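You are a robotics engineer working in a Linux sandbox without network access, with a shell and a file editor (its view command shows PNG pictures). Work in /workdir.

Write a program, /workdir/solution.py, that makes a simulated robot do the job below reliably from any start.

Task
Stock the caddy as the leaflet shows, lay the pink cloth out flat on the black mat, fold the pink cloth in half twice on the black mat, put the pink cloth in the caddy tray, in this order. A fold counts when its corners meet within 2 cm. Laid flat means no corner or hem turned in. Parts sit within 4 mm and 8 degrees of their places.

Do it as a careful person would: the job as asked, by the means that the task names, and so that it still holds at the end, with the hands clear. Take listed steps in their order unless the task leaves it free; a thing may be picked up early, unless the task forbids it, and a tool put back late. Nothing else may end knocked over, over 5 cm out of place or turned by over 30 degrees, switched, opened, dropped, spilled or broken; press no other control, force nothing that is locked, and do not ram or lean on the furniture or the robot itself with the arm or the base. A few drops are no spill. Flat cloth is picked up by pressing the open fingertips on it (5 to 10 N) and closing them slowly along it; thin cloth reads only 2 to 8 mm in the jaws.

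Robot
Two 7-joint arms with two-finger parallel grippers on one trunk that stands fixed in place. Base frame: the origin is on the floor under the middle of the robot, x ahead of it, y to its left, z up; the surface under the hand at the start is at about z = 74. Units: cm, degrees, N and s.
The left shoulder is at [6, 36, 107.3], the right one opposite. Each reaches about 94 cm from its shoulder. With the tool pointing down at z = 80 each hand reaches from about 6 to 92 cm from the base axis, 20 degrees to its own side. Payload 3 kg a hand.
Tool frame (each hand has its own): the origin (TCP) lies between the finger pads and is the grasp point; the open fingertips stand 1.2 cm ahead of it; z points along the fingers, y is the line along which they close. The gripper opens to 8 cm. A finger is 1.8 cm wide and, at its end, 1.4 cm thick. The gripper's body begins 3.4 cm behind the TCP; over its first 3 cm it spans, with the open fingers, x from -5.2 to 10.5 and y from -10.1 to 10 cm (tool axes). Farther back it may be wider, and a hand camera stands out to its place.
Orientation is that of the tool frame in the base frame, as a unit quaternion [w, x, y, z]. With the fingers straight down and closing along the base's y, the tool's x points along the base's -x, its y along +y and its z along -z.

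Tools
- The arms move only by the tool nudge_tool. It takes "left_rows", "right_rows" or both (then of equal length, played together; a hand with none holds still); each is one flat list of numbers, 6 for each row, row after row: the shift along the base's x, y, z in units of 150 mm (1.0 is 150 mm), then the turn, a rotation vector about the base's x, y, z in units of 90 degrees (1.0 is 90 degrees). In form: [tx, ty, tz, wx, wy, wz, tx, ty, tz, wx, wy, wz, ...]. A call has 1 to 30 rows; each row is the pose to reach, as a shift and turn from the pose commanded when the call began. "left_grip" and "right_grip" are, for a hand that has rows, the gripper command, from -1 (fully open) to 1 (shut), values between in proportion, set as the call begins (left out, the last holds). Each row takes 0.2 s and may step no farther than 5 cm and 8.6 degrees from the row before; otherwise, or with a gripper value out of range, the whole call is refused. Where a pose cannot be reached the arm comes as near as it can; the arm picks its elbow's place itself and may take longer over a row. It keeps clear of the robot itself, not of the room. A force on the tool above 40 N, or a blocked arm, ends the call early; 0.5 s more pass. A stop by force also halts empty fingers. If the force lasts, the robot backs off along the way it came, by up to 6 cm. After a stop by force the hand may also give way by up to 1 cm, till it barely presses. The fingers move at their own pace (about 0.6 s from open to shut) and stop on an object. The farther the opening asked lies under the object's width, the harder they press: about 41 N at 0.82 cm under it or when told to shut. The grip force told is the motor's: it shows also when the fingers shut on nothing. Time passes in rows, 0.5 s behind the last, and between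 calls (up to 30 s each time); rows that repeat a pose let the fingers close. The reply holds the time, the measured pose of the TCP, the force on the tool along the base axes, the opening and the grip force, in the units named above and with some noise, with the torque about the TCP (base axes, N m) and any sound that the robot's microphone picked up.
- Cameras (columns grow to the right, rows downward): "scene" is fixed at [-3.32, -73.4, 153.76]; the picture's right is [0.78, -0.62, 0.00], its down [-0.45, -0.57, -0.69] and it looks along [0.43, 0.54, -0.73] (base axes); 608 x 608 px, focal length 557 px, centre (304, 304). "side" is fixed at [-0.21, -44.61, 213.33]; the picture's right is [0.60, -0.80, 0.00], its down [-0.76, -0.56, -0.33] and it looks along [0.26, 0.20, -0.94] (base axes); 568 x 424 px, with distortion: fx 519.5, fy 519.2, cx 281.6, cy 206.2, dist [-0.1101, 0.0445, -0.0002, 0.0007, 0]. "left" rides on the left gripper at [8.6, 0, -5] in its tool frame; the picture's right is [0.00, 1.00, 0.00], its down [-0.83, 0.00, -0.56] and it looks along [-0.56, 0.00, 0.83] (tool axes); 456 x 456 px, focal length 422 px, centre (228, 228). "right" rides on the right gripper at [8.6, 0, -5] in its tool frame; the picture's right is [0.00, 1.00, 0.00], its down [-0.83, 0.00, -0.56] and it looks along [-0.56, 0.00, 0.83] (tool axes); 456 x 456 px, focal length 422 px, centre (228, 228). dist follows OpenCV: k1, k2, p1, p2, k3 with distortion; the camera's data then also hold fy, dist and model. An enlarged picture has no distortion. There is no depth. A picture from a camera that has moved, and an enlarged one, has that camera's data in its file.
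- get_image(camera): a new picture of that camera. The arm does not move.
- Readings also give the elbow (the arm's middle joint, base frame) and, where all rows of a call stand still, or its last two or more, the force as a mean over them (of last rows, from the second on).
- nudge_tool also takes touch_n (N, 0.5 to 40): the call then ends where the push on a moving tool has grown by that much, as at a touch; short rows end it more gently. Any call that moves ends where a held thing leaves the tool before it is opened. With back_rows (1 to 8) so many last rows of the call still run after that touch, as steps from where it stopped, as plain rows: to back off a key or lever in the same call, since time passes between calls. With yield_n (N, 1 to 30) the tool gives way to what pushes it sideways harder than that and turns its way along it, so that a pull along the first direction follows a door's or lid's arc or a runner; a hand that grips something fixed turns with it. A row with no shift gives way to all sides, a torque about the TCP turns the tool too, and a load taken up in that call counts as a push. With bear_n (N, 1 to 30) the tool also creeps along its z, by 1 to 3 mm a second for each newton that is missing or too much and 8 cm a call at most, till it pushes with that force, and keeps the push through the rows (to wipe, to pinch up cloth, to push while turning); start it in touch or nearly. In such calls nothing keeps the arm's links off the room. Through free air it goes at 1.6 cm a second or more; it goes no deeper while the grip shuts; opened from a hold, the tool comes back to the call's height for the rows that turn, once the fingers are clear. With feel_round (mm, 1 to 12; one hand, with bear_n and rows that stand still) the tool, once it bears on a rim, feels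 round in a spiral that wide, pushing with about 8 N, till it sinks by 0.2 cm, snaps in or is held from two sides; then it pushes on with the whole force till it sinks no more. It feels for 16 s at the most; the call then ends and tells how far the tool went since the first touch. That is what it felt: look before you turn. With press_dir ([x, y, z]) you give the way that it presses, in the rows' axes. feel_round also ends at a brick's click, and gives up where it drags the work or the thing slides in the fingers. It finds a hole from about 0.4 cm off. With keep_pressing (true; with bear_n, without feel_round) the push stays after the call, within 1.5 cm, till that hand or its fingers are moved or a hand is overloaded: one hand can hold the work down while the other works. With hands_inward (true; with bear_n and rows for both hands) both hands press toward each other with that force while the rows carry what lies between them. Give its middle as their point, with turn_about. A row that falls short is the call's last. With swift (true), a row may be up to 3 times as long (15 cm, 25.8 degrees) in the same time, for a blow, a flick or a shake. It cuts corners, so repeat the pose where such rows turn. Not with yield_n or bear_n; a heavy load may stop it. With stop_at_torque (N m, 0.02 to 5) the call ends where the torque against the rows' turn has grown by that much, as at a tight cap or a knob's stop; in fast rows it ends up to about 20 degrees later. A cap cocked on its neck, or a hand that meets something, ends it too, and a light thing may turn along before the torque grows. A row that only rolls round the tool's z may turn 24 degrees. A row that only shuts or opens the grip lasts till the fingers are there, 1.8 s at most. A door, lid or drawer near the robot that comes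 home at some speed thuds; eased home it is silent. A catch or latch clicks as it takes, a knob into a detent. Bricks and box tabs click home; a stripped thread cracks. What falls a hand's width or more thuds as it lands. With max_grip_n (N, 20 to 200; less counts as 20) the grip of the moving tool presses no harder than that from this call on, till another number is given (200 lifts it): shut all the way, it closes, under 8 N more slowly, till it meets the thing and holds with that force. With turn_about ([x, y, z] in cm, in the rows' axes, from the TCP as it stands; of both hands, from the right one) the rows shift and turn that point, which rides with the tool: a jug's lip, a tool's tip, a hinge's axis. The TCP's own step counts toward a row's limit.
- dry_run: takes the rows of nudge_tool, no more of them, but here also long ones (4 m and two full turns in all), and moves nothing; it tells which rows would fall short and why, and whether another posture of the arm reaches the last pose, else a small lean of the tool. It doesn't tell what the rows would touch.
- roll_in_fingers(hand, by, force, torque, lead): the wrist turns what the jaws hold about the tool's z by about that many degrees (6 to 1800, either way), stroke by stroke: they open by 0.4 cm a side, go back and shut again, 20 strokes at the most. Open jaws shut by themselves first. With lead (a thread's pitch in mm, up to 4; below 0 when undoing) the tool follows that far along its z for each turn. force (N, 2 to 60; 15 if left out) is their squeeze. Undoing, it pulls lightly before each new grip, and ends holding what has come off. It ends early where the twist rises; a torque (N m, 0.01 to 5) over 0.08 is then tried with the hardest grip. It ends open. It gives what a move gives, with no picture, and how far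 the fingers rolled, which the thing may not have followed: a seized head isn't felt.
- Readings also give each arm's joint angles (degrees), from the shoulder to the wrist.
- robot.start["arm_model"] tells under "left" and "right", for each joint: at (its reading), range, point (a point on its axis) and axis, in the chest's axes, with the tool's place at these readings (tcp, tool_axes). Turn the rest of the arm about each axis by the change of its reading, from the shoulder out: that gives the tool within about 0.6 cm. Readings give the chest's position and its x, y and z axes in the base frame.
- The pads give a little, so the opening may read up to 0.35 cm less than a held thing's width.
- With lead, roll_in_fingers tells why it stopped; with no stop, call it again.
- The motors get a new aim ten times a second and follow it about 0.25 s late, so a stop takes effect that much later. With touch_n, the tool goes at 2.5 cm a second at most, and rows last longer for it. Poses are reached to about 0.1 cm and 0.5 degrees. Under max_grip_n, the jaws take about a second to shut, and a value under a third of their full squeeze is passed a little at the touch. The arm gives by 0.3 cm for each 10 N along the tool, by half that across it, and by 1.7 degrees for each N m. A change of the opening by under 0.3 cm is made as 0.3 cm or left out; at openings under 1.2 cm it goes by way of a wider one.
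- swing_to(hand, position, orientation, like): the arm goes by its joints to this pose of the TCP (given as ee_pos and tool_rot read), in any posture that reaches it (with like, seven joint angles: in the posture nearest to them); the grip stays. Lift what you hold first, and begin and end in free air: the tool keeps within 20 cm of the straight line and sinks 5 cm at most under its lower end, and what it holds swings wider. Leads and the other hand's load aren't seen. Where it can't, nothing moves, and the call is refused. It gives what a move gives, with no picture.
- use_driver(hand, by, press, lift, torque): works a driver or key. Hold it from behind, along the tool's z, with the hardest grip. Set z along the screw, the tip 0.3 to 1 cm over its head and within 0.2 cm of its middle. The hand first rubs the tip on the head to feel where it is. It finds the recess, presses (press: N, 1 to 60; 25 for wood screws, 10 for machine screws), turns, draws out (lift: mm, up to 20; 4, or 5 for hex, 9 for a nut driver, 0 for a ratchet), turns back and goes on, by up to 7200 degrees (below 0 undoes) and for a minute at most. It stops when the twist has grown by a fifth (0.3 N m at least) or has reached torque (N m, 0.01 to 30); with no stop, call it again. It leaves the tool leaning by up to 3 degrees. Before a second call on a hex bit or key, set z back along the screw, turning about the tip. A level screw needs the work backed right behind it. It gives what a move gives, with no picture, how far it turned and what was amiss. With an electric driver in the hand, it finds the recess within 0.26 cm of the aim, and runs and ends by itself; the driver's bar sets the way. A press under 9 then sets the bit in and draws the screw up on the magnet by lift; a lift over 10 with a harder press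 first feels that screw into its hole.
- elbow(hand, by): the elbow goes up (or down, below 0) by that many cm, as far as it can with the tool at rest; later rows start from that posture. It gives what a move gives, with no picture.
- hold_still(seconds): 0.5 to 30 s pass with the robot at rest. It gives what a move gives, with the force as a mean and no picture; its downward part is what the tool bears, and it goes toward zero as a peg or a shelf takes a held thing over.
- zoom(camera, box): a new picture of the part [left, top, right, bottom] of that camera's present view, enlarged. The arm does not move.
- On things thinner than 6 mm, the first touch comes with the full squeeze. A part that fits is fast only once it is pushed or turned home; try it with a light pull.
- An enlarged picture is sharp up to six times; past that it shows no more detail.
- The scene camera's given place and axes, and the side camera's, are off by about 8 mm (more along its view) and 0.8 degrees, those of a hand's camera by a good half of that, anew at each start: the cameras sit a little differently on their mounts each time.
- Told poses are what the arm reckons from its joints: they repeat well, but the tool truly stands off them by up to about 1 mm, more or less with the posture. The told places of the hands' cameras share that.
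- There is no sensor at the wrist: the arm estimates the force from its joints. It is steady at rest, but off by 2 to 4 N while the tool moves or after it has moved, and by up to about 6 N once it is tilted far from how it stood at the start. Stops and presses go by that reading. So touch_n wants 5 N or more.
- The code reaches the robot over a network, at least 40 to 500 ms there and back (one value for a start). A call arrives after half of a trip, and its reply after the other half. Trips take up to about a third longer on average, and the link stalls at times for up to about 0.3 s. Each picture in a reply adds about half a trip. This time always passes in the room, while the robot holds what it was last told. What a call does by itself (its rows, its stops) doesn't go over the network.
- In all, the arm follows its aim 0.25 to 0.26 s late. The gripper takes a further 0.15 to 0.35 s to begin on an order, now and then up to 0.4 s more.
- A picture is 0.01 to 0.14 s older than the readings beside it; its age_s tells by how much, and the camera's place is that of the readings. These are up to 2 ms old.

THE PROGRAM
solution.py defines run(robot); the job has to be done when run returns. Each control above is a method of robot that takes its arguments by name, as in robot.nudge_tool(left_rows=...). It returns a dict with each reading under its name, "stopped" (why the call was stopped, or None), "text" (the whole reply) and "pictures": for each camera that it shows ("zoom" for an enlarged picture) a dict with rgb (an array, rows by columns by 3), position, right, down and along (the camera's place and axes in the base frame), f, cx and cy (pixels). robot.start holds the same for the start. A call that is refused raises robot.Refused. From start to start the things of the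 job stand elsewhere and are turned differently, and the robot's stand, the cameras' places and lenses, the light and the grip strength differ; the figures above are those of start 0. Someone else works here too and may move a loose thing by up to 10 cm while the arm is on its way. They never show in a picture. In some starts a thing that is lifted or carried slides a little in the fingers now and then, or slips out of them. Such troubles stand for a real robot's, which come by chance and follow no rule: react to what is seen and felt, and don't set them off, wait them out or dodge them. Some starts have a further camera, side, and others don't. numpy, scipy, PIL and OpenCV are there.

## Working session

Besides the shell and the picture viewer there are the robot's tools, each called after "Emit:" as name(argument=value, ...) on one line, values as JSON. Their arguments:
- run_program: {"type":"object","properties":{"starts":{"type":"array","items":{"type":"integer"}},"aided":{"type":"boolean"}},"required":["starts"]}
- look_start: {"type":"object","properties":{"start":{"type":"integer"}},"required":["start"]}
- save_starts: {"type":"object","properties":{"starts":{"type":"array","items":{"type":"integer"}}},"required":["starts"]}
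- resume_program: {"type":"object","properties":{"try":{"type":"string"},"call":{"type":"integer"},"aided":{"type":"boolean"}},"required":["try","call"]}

Start 0 reads:
time: 0.0
left_ee_pos: [60.69, 0.12, 105.06]
left_tool_rot: [0.0, 0.0, 1.0, 0.0]
left_contact_force: [0.0, 0.0, 0.0]
left_torque: [0.0, 0.0, 0.0]
left_width: 7.99
left_gripper_force: 0.1
left_joint angles: [28.0, 19.5, 6.0, 95.4, -2.2, 65.2, 34.7]
left_elbow: [21.72, 26.6, 134.38]
right_ee_pos: [41.44, -41.91, 108.16]
right_tool_rot: [-0.001, -0.002, 1.0, 0.0]
right_contact_force: [0.0, 0.0, 0.0]
right_torque: [0.0, 0.0, 0.0]
right_width: 7.99
right_gripper_force: 0.0
right_joint angles: [-9.2, -34.3, -0.3, 150.0, -0.2, 64.5, -9.4]
right_elbow: [-4.9, -34.31, 138.01]
chest position: [0.0, 0.01, 107.28]
chest axes: [[1.0, 0.0, 0.0], [0.0, 1.0, 0.0], [0.0, 0.0, 1.0]]
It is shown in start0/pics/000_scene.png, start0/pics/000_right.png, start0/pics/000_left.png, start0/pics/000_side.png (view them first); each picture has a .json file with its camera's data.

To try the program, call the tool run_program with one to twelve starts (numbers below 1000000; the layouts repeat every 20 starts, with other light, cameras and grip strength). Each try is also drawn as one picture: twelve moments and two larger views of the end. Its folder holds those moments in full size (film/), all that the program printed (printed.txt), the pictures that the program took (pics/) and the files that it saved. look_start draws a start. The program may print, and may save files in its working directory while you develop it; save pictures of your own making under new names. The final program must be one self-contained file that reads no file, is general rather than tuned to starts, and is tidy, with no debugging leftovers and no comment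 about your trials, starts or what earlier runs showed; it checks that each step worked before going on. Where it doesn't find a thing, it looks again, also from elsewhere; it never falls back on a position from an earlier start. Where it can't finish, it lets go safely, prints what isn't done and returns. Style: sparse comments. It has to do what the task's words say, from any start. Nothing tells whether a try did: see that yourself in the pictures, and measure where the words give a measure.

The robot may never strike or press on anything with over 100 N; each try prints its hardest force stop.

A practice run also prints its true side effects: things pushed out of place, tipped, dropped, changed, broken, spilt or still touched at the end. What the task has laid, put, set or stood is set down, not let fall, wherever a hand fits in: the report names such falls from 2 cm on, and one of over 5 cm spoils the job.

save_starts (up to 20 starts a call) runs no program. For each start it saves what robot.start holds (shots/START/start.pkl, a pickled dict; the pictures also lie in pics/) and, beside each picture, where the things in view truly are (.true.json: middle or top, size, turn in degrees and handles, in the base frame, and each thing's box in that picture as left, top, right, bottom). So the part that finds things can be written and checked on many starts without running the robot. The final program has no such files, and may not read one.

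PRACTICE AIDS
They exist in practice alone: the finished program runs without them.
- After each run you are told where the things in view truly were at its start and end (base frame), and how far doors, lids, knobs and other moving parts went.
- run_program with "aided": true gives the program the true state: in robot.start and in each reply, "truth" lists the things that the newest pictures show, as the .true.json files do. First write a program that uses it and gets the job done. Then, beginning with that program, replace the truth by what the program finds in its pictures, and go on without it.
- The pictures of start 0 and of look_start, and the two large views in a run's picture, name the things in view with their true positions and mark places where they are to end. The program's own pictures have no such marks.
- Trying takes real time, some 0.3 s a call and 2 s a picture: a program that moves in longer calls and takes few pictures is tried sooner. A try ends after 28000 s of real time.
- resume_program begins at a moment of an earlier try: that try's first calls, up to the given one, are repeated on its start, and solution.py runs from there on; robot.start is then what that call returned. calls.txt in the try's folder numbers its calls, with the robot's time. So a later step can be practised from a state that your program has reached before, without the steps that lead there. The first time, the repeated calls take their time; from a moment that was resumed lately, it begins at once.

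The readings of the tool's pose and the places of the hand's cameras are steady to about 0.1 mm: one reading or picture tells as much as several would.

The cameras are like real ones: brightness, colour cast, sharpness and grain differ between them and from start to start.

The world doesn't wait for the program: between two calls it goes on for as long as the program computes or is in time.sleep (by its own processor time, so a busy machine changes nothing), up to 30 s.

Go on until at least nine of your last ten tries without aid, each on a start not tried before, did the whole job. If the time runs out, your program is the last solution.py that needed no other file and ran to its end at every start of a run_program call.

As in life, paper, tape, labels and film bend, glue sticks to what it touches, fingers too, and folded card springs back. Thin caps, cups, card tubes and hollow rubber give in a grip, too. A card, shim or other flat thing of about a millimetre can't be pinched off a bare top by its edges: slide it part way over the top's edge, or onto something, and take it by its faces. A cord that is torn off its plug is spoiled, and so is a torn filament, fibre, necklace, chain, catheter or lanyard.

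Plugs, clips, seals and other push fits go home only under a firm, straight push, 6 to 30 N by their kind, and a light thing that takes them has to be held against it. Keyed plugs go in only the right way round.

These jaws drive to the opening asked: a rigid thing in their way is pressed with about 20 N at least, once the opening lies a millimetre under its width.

```bash
cd /workdir; ls -laR . | head -50; for f in start0/pics/*.json; do echo $f; cat $f; echo; done; nproc; free -g; python3 -c "import cv2, scipy, numpy, PIL; print(cv2.__version__, scipy.__version__, numpy.__version__, PIL.__version__)"; pip list 2>/dev/null
```

```text
.:
total 16
drwxr-xr-x  4 agent agent 4096 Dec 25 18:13 .
drwxr-xr-x 22 root  root  4096 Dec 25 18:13 ..
drwxr-xr-x  2 agent agent 4096 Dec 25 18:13 pics
drwxr-xr-x  3 agent agent 4096 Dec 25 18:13 start0

./pics:
total 8
drwxr-xr-x 2 agent agent 4096 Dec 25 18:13 .
drwxr-xr-x 4 agent agent 4096 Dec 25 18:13 ..

./start0:
total 12
drwxr-xr-x 3 agent agent 4096 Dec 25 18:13 .
drwxr-xr-x 4 agent agent 4096 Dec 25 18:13 ..
drwxr-xr-x 2 agent agent 4096 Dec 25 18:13 pics

./start0/pics:
total 1364
drwxr-xr-x 2 agent agent   4096 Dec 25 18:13 .
drwxr-xr-x 3 agent agent   4096 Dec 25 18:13 ..
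-rw-r--r-- 1 agent agent    194 Jan  1  1970 000_left.json
-rw-r--r-- 1 agent agent 253909 Jan  1  1970 000_left.png
-rw-r--r-- 1 agent agent    189 Jan  1  1970 000_right.json
-rw-r--r-- 1 agent agent 268332 Jan  1  1970 000_right.png
-rw-r--r-- 1 agent agent    196 Jan  1  1970 000_scene.json
-rw-r--r-- 1 agent agent 465810 Jan  1  1970 000_scene.png
-rw-r--r-- 1 agent agent    275 Jan  1  1970 000_side.json
-rw-r--r-- 1 agent agent 377733 Jan  1  1970 000_side.png
start0/pics/000_left.json
{"position": [51.99, 0.26, 110.09], "right": [-0.0001, 1.0, -0.0007], "down": [0.8269, 0.0005, 0.5623], "along": [0.5623, -0.0006, -0.8269], "f": 421.5, "cx": 228.0, "cy": 228.0, "age_s": 0.026}
start0/pics/000_right.json
{"position": [32.81, -41.96, 113.32], "right": [-0.0018, 1.0, -0.0011], "down": [0.828, 0.002, 0.5607], "along": [0.5607, -0.0, -0.828], "f": 421.5, "cx": 228.0, "cy": 228.0, "age_s": 0.05}
start0/pics/000_scene.json
{"position": [-3.32, -73.4, 153.76], "right": [0.7848, -0.6197, 0.0], "down": [-0.4508, -0.5709, -0.6861], "along": [0.4252, 0.5385, -0.7275], "f": 557.2, "cx": 304.0, "cy": 304.0, "age_s": 0.031}
start0/pics/000_side.json
{"position": [-0.21, -44.61, 213.33], "right": [0.5972, -0.8021, 0.0], "down": [-0.7578, -0.5641, -0.3279], "along": [0.263, 0.1958, -0.9447], "f": 519.5, "cx": 281.6, "cy": 206.2, "fy": 519.2, "dist": [-0.1101, 0.0445, -0.0002, 0.0007, 0], "model": "radial", "age_s": 0.023}
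2
               total        used        free      shared  buff/cache   available
Mem:               3           0           3           0           0           3
Swap:              0           0           0
4.12.0 1.16.1 2.3.5 12.3.0
```

View /workdir/start0/pics/000_scene.png

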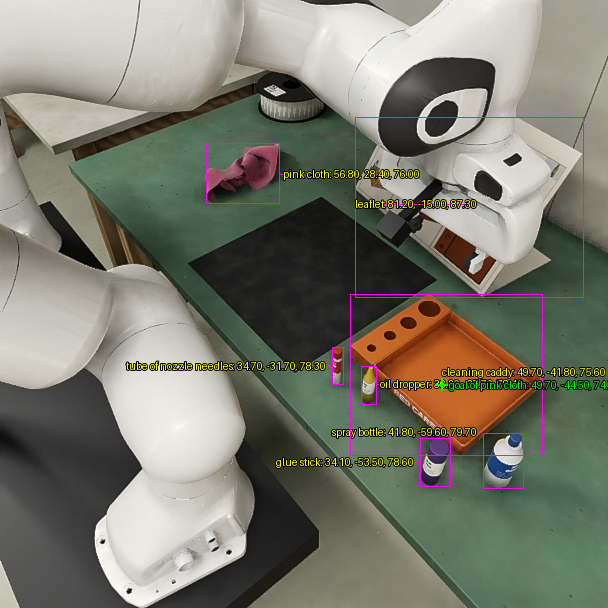

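View /workdir/start0/pics/000_right.png

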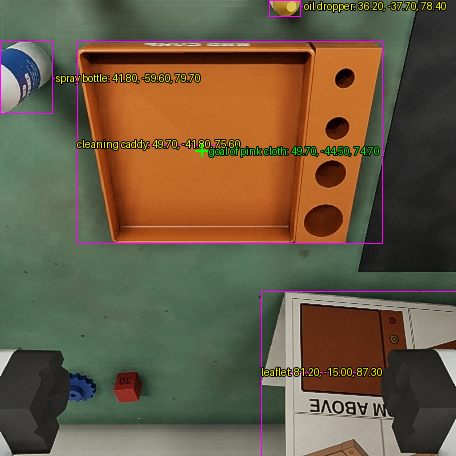

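View /workdir/start0/pics/000_left.png

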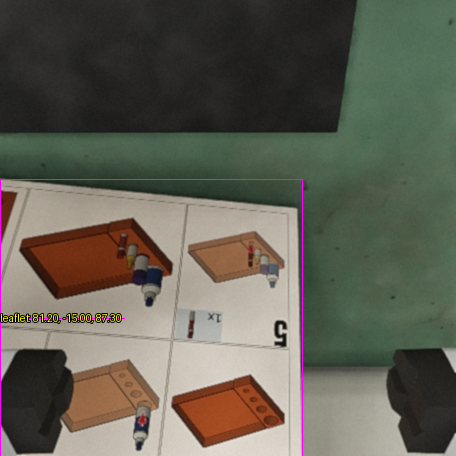

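View /workdir/start0/pics/000_side.png

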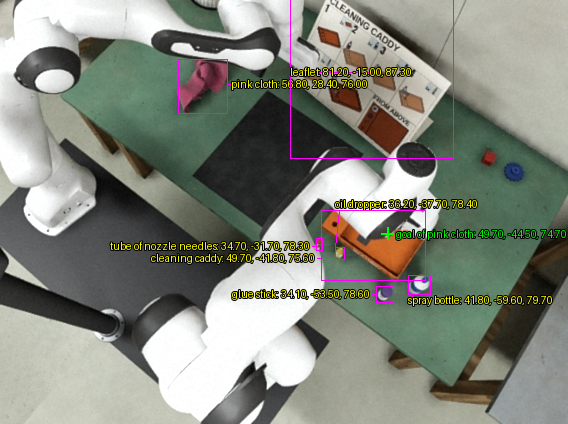

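Emit:
save_starts(starts=[0,1,2,3,4,5,6,7,8,9,10,11,12,13,14,15,16,17,18,19])

```text
shots/0: start.pkl, pics/000_scene.true.json, pics/000_right.true.json, pics/000_left.true.json, pics/000_side.true.json
shots/1: start.pkl, pics/000_scene.true.json, pics/000_right.true.json, pics/000_left.true.json, pics/000_side.true.json
shots/2: start.pkl, pics/000_scene.true.json, pics/000_right.true.json, pics/000_left.true.json, pics/000_side.true.json
shots/3: start.pkl, pics/000_scene.true.json, pics/000_right.true.json, pics/000_left.true.json, pics/000_side.true.json
shots/4: start.pkl, pics/000_scene.true.json, pics/000_right.true.json, pics/000_left.true.json, pics/000_side.true.json
shots/5: start.pkl, pics/000_scene.true.json, pics/000_right.true.json, pics/000_left.true.json, pics/000_side.true.json
shots/6: start.pkl, pics/000_scene.true.json, pics/000_right.true.json, pics/000_left.true.json, pics/000_side.true.json
shots/7: start.pkl, pics/000_scene.true.json, pics/000_right.true.json, pics/000_left.true.json, pics/000_side.true.json
shots/8: start.pkl, pics/000_scene.true.json, pics/000_right.true.json, pics/000_left.true.json, pics/000_side.true.json
shots/9: start.pkl, pics/000_scene.true.json, pics/000_right.true.json, pics/000_left.true.json, pics/000_side.true.json
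shots/10: start.pkl, pics/000_scene.true.json, pics/000_right.true.json, pics/000_left.true.json, pics/000_side.true.json
shots/11: start.pkl, pics/000_scene.true.json, pics/000_right.true.json, pics/000_left.true.json, pics/000_side.true.json
shots/12: start.pkl, pics/000_scene.true.json, pics/000_right.true.json, pics/000_left.true.json, pics/000_side.true.json
shots/13: start.pkl, pics/000_scene.true.json, pics/000_right.true.json, pics/000_left.true.json, pics/000_side.true.json
shots/14: start.pkl, pics/000_scene.true.json, pics/000_right.true.json, pics/000_left.true.json, pics/000_side.true.json
shots/15: start.pkl, pics/000_scene.true.json, pics/000_right.true.json, pics/000_left.true.json, pics/000_side.true.json
shots/16: start.pkl, pics/000_scene.true.json, pics/000_right.true.json, pics/000_left.true.json, pics/000_side.true.json
shots/17: start.pkl, pics/000_scene.true.json, pics/000_right.true.json, pics/000_left.true.json, pics/000_side.true.json
shots/18: start.pkl, pics/000_scene.true.json, pics/000_right.true.json, pics/000_left.true.json, pics/000_side.true.json
shots/19: start.pkl, pics/000_scene.true.json, pics/000_right.true.json, pics/000_left.true.json, pics/000_side.true.json
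```

```bash
cd /workdir; ls shots/0 shots/0/pics; cat shots/0/pics/000_scene.true.json; echo; cat shots/0/pics/000_side.true.json; python3 -c "
import pickle
d=pickle.load(open('shots/0/start.pkl','rb'))
for k,v in d.items():
    if k=='pictures':
        for c,p in v.items(): print(c,{a:(b.shape if a=='rgb' else b) for a,b in p.items()})
    else: print(k,repr(v))
"
```

```text
shots/0:
pics
start.pkl

shots/0/pics:
000_left.json
000_left.png
000_left.true.json
000_right.json
000_right.png
000_right.true.json
000_scene.json
000_scene.png
000_scene.true.json
000_side.json
000_side.png
000_side.true.json
{"time_s": 0.0, "things": [{"name": "spray bottle", "centre": [41.8, -59.6, 79.7], "size": [3.8, 3.8, 11.5], "yaw": 163.0, "tilt": 0, "foot_top_z": [74.0, 85.5], "box": [483, 433, 523, 488]}, {"name": "glue stick", "centre": [34.1, -53.5, 78.6], "size": [2.7, 2.7, 9.2], "yaw": 84.0, "tilt": 0, "foot_top_z": [74.0, 83.2], "box": [420, 438, 450, 486]}, {"name": "oil dropper", "centre": [36.2, -37.7, 78.4], "size": [1.9, 1.9, 8.8], "yaw": -85.0, "tilt": 0, "foot_top_z": [74.0, 82.8], "box": [361, 366, 376, 404]}, {"name": "tube of nozzle needles", "centre": [34.7, -31.7, 78.3], "size": [1.5, 1.5, 8.6], "yaw": -90.0, "tilt": 0, "foot_top_z": [74.0, 82.6], "box": [332, 347, 343, 384]}, {"name": "pink cloth", "centre": [56.8, 28.4, 76.0], "corners": [[64.9, 39.3, 74.1], [44.6, 24.8, 75.1], [45.3, 24.0, 74.1], [69.0, 31.0, 77.4]], "top_z": 79.5, "own_corners": [[45.3, 24.0, 74.1], [56.9, 26.7, 74.1], [64.9, 39.3, 74.1], [56.2, 21.8, 74.1]], "lies_open": 0.25, "box": [206, 143, 279, 203]}, {"name": "black mat", "top": [48.2, -8.0, 74.3], "size": [36.0, 36.0], "yaw": -90.0}, {"name": "caddy tray", "top": [49.7, -44.5, 74.7], "size": [18.6, 18.6], "yaw": -90.0}, {"name": "leaflet",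 "centre": [81.2, -15.0, 87.3], "size": [42.0, 19.3, 26.5], "yaw": -97.0, "tilt": 0, "foot_top_z": [74.0, 100.5], "box": [355, 117, 583, 297]}, {"name": "cleaning caddy", "centre": [49.7, -41.8, 75.6], "size": [25.0, 19.6, 3.3], "yaw": -90.0, "tilt": 0, "foot_top_z": [74.0, 77.3], "box": [350, 294, 542, 455]}]}
{"time_s": 0.0, "things": [{"name": "spray bottle", "centre": [41.8, -59.6, 79.7], "size": [3.8, 3.8, 11.5], "yaw": 163.0, "tilt": 0, "foot_top_z": [74.0, 85.5], "box": [408, 275, 430, 294]}, {"name": "glue stick", "centre": [34.1, -53.5, 78.6], "size": [2.7, 2.7, 9.2], "yaw": 84.0, "tilt": 0, "foot_top_z": [74.0, 83.2], "box": [376, 286, 393, 302]}, {"name": "oil dropper", "centre": [36.2, -37.7, 78.4], "size": [1.9, 1.9, 8.8], "yaw": -85.0, "tilt": 0, "foot_top_z": [74.0, 82.8], "box": [335, 247, 344, 259]}, {"name": "tube of nozzle needles", "centre": [34.7, -31.7, 78.3], "size": [1.5, 1.5, 8.6], "yaw": -90.0, "tilt": 0, "foot_top_z": [74.0, 82.6], "box": [316, 238, 322, 250]}, {"name": "pink cloth", "centre": [56.8, 28.4, 76.0], "corners": [[64.9, 39.3, 74.1], [44.6, 24.8, 75.1], [45.3, 24.0, 74.1], [69.0, 31.0, 77.4]], "top_z": 79.5, "own_corners": [[45.3, 24.0, 74.1], [56.9, 26.7, 74.1], [64.9, 39.3, 74.1], [56.2, 21.8, 74.1]], "lies_open": 0.25, "box": [178, 59, 227, 113]}, {"name": "black mat", "top": [48.2, -8.0, 74.3], "size": [36.0, 36.0], "yaw": -90.0}, {"name": "caddy tray", "top": [49.7, -44.5, 74.7], "size": [18.6, 18.6], "yaw": -90.0}, {"name": "leaflet", "centre": [81.2, -15.0, 87.3], "size": [42.0, 19.3, 26.5], "yaw": -97.0, "tilt": 0, "foot_top_z": [74.0, 100.5], "box": [290, -8, 453, 158]}, {"name": "cleaning caddy", "centre": [49.7, -41.8, 75.6], "size": [25.0, 19.6, 3.3], "yaw": -90.0, "tilt": 0, "foot_top_z": [74.0, 77.3], "box": [321, 210,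 425, 280]}]}stopped None
text 'time: 0.0\nleft_ee_pos: [60.69, 0.12, 105.06]\nleft_tool_rot: [0.0, 0.0, 1.0, 0.0]\nleft_contact_force: [0.0, 0.0, 0.0]\nleft_torque: [0.0, 0.0, 0.0]\nleft_width: 7.99\nleft_gripper_force: 0.1\nleft_joint angles: [28.0, 19.5, 6.0, 95.4, -2.2, 65.2, 34.7]\nleft_elbow: [21.72, 26.6, 134.38]\nright_ee_pos: [41.44, -41.91, 108.16]\nright_tool_rot: [-0.001, -0.002, 1.0, 0.0]\nright_contact_force: [0.0, 0.0, 0.0]\nright_torque: [0.0, 0.0, 0.0]\nright_width: 7.99\nright_gripper_force: 0.0\nright_joint angles: [-9.2, -34.3, -0.3, 150.0, -0.2, 64.5, -9.4]\nright_elbow: [-4.9, -34.31, 138.01]\nchest position: [0.0, 0.01, 107.28]\nchest axes: [[1.0, 0.0, 0.0], [0.0, 1.0, 0.0], [0.0, 0.0, 1.0]]'
time 0.0
left_ee_pos [60.69, 0.12, 105.06]
left_tool_rot [0.0, 0.0, 1.0, 0.0]
left_contact_force [0.0, 0.0, 0.0]
left_torque [0.0, 0.0, 0.0]
left_width 7.99
left_gripper_force 0.1
left_joint angles [28.0, 19.5, 6.0, 95.4, -2.2, 65.2, 34.7]
left_elbow [21.72, 26.6, 134.38]
right_ee_pos [41.44, -41.91, 108.16]
right_tool_rot [-0.001, -0.002, 1.0, 0.0]
right_contact_force [0.0, 0.0, 0.0]
right_torque [0.0, 0.0, 0.0]
right_width 7.99
right_gripper_force 0.0
right_joint angles [-9.2, -34.3, -0.3, 150.0, -0.2, 64.5, -9.4]
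right_elbow [-4.9, -34.31, 138.01]
chest position [0.0, 0.01, 107.28]
chest axes [[1.0, 0.0, 0.0], [0.0, 1.0, 0.0], [0.0, 0.0, 1.0]]
scene {'position': array([ -3.32, -73.4 , 153.76]), 'right': array([ 0.7848, -0.6197,  0.    ]), 'down': array([-0.4508, -0.5709, -0.6861]), 'along': array([ 0.4252,  0.5385, -0.7275]), 'f': 557.2, 'cx': 304.0, 'cy': 304.0, 'age_s': 0.031, 'rgb': (608, 608, 3)}
right {'position': array([ 32.81, -41.96, 113.32]), 'right': array([-0.0018,  1.    , -0.0011]), 'down': array([0.828 , 0.002 , 0.5607]), 'along': array([ 0.5607, -0.    , -0.828 ]), 'f': 421.5, 'cx': 228.0, 'cy': 228.0, 'age_s': 0.05, 'rgb': (456, 456, 3)}
left {'position': array([ 51.99,   0.26, 110.09]), 'right': array([-1.e-04,  1.e+00, -7.e-04]), 'down': array([8.269e-01, 5.000e-04, 5.623e-01]), 'along': array([ 5.623e-01, -6.000e-04, -8.269e-01]), 'f': 421.5, 'cx': 228.0, 'cy': 228.0, 'age_s': 0.026, 'rgb': (456, 456, 3)}
side {'position': array([-2.1000e-01, -4.4610e+01,  2.1333e+02]), 'right': array([ 0.5972, -0.8021,  0.    ]), 'down': array([-0.7578, -0.5641, -0.3279]), 'along': array([ 0.263 ,  0.1958, -0.9447]), 'f': 519.5, 'cx': 281.6, 'cy': 206.2, 'fy': 519.2, 'dist': array([-0.1101,  0.0445, -0.0002,  0.0007,  0.    ]), 'model': 'radial', 'age_s': 0.023, 'rgb': (424, 568, 3)}
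arm_model {'left': {'at': [28.04, 19.49, 6.01, 95.4, -2.21, 65.23, 34.67], 'range': [[-164.0, 164.0], [-99.0, 99.0], [-164.0, 164.0], [6.0, 174.0], [-164.0, 164.0], [-33.0, 179.0], [-209.0, 119.0]], 'point': [[6.0, 36.0, 0.0], [6.0, 36.0, 0.0], [15.31, 31.04, 29.79], [21.73, 26.65, 27.05], [53.44, 5.13, 18.44], [53.44, 5.13, 18.44], [60.68, 0.13, 7.74]], 'axis': [[0.0, 0.0, -1.0], [0.47, 0.8826, 0.0], [-0.2945, 0.1569, -0.9427], [0.5546, 0.8314, -0.0349], [-0.7471, 0.5159, 0.4191], [0.5683, 0.8228, 0.0001], [0.0001, -0.0002, 1.0]], 'slides': [False, False, False, False, False, False, False], 'tcp': [60.68, 0.13, -2.26], 'tool_axes': [[-1.0, -0.0007, 0.0001], [-0.0007, 1.0, 0.0002], [-0.0001, 0.0002, -1.0]]}, 'right': {'at': [-9.16, -34.34, -0.26, 149.96, -0.2, 64.49, -9.44], 'range': [[-164.0, 164.0], [-99.0, 99.0], [-164.0, 164.0], [6.0, 174.0], [-164.0, 164.0], [-33.0, 179.0], [-209.0, 119.0]], 'point': [[6.0, -36.0, 0.0], [6.0, -36.0, 0.0], [-11.6, -33.16, 26.09], [-4.88, -34.28, 30.75], [32.81, -40.48, 21.58], [32.81, -40.48, 21.58], [41.47, -41.9, 10.87]], 'axis': [[0.0, 0.0, 1.0], [0.1592, 0.9873, 0.0], [-0.5569, 0.0898, 0.8257], [0.1628, 0.9867, 0.0025], [0.8899, -0.1458, -0.4323], [0.1614, 0.9869, -0.0006], [-0.0019, -0.0002, -1.0]], 'slides': [False, False, False, False, False, False, False], 'tcp': [41.45, -41.9, 0.87], 'tool_axes': [[-1.0, -0.0028, 0.0019], [-0.0028, 1.0, -0.0002], [-0.0019, -0.0002, -1.0]]}}
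```

```bash
cd /workdir; mkdir -p v; python3 -c "
import pickle, numpy as np, cv2
for g in range(5):
    ims=[]
    for s in range(g*4,g*4+4):
        d=pickle.load(open(f'shots/{s}/start.pkl','rb'))
        im=d['pictures']['scene']['rgb'].copy()
        print(s, im.shape, list(d['pictures']), d['left_ee_pos'], d['right_ee_pos'], d['chest position'], d['pictures']['scene']['position'])
        im=cv2.resize(im,(608,608))
        cv2.putText(im,str(s),(10,30),0,1,(255,0,0),2)
        ims.append(im)
    cv2.imwrite(f'v/sc{g}.png',np.vstack([np.hstack(ims[:2]),np.hstack(ims[2:])])[:,:,::-1])
"
```

```text
0 (608, 608, 3) ['scene', 'right', 'left', 'side'] [60.69, 0.12, 105.06] [41.44, -41.91, 108.16] [0.0, 0.01, 107.28] [ -3.32 -73.4  153.76]
1 (608, 608, 3) ['scene', 'right', 'left', 'side'] [68.07, 15.59, 100.2] [49.64, -36.79, 100.37] [-0.0, -0.01, 107.31] [ 14.19 -84.11 151.2 ]
2 (608, 608, 3) ['scene', 'right', 'left', 'side'] [52.08, 26.29, 108.01] [48.39, -25.22, 107.86] [0.0, 0.0, 107.29] [  9.04 -69.81 138.04]
3 (608, 608, 3) ['scene', 'right', 'left', 'side'] [49.8, 23.32, 100.1] [56.89, -16.61, 108.9] [-0.01, -0.01, 107.29] [ 30.02 -77.35 144.74]
4 (608, 608, 3) ['scene', 'right', 'left', 'side'] [61.86, 22.81, 106.95] [54.48, -18.7, 106.78] [-0.01, 0.01, 107.31] [  5.48 107.59 162.01]
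5 (608, 608, 3) ['scene', 'right', 'left', 'side'] [52.71, 38.97, 103.17] [63.84, -18.67, 103.07] [-0.02, 0.01, 107.3] [ 74.42 -78.55 192.91]
6 (608, 608, 3) ['scene', 'right', 'left', 'side'] [53.76, 8.95, 101.32] [37.03, -39.13, 106.14] [-0.02, 0.01, 107.31] [  -3.45 -110.49  222.68]
7 (608, 608, 3) ['scene', 'right', 'left', 'side'] [62.24, 21.98, 103.87] [47.77, -29.38, 109.15] [0.0, -0.01, 107.29] [ 51.39 -83.54 189.57]
8 (608, 608, 3) ['scene', 'right', 'left', 'side'] [51.95, 18.2, 109.15] [51.56, -22.65, 110.19] [-0.01, 0.01, 107.31] [ 45.54 -86.54 144.75]
9 (608, 608, 3) ['scene', 'right', 'left', 'side'] [52.47, 23.74, 106.46] [48.64, -21.18, 106.6] [-0.01, -0.01, 107.29] [ 81.12 -93.71 185.78]
10 (608, 608, 3) ['scene', 'right', 'left', 'side'] [60.86, 25.93, 101.04] [57.38, -21.48, 105.25] [0.01, -0.01, 107.3] [ 34.73  75.33 154.54]
11 (608, 608, 3) ['scene', 'right', 'left', 'side'] [40.82, 4.43, 109.52] [43.93, -28.54, 100.82] [0.01, -0.01, 107.3] [ 30.5  -64.98 174.05]
12 (608, 608, 3) ['scene', 'right', 'left', 'side'] [53.39, -8.23, 99.79] [32.55, -47.93, 109.41] [0.0, -0.0, 107.29] [ 44.31 -99.58 159.02]
13 (608, 608, 3) ['scene', 'right', 'left', 'side'] [51.5, -3.31, 108.82] [40.05, -45.29, 107.3] [-0.01, 0.01, 107.3] [-26.67 -95.65 230.38]
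14 (608, 608, 3) ['scene', 'right', 'left', 'side'] [48.17, 6.1, 102.78] [52.8, -35.95, 108.89] [0.01, -0.01, 107.32] [ 26.23 -91.96 150.89]
15 (608, 608, 3) ['scene', 'right', 'left', 'side'] [53.04, -2.22, 108.16] [53.7, -44.34, 100.26] [-0.0, -0.01, 107.3] [ 43.67 -84.8  169.77]
16 (608, 608, 3) ['scene', 'right', 'left', 'side'] [64.41, 26.36, 109.32] [47.6, -27.46, 106.32] [-0.0, -0.0, 107.31] [ 19.69 -83.85 149.47]
17 (608, 608, 3) ['scene', 'right', 'left', 'side'] [60.37, 10.58, 100.36] [44.33, -32.22, 101.47] [-0.02, -0.0, 107.29] [  10.06 -120.64  170.22]
18 (608, 608, 3) ['scene', 'right', 'left', 'side'] [65.36, 16.76, 107.26] [55.59, -33.91, 108.99] [-0.02, 0.0, 107.3] [ 15.63 -87.52 143.98]
19 (608, 608, 3) ['scene', 'right', 'left', 'side'] [49.83, 17.77, 102.96] [59.13, -22.69, 107.16] [-0.01, 0.02, 107.31] [ 13.25 -84.39 150.21]
```

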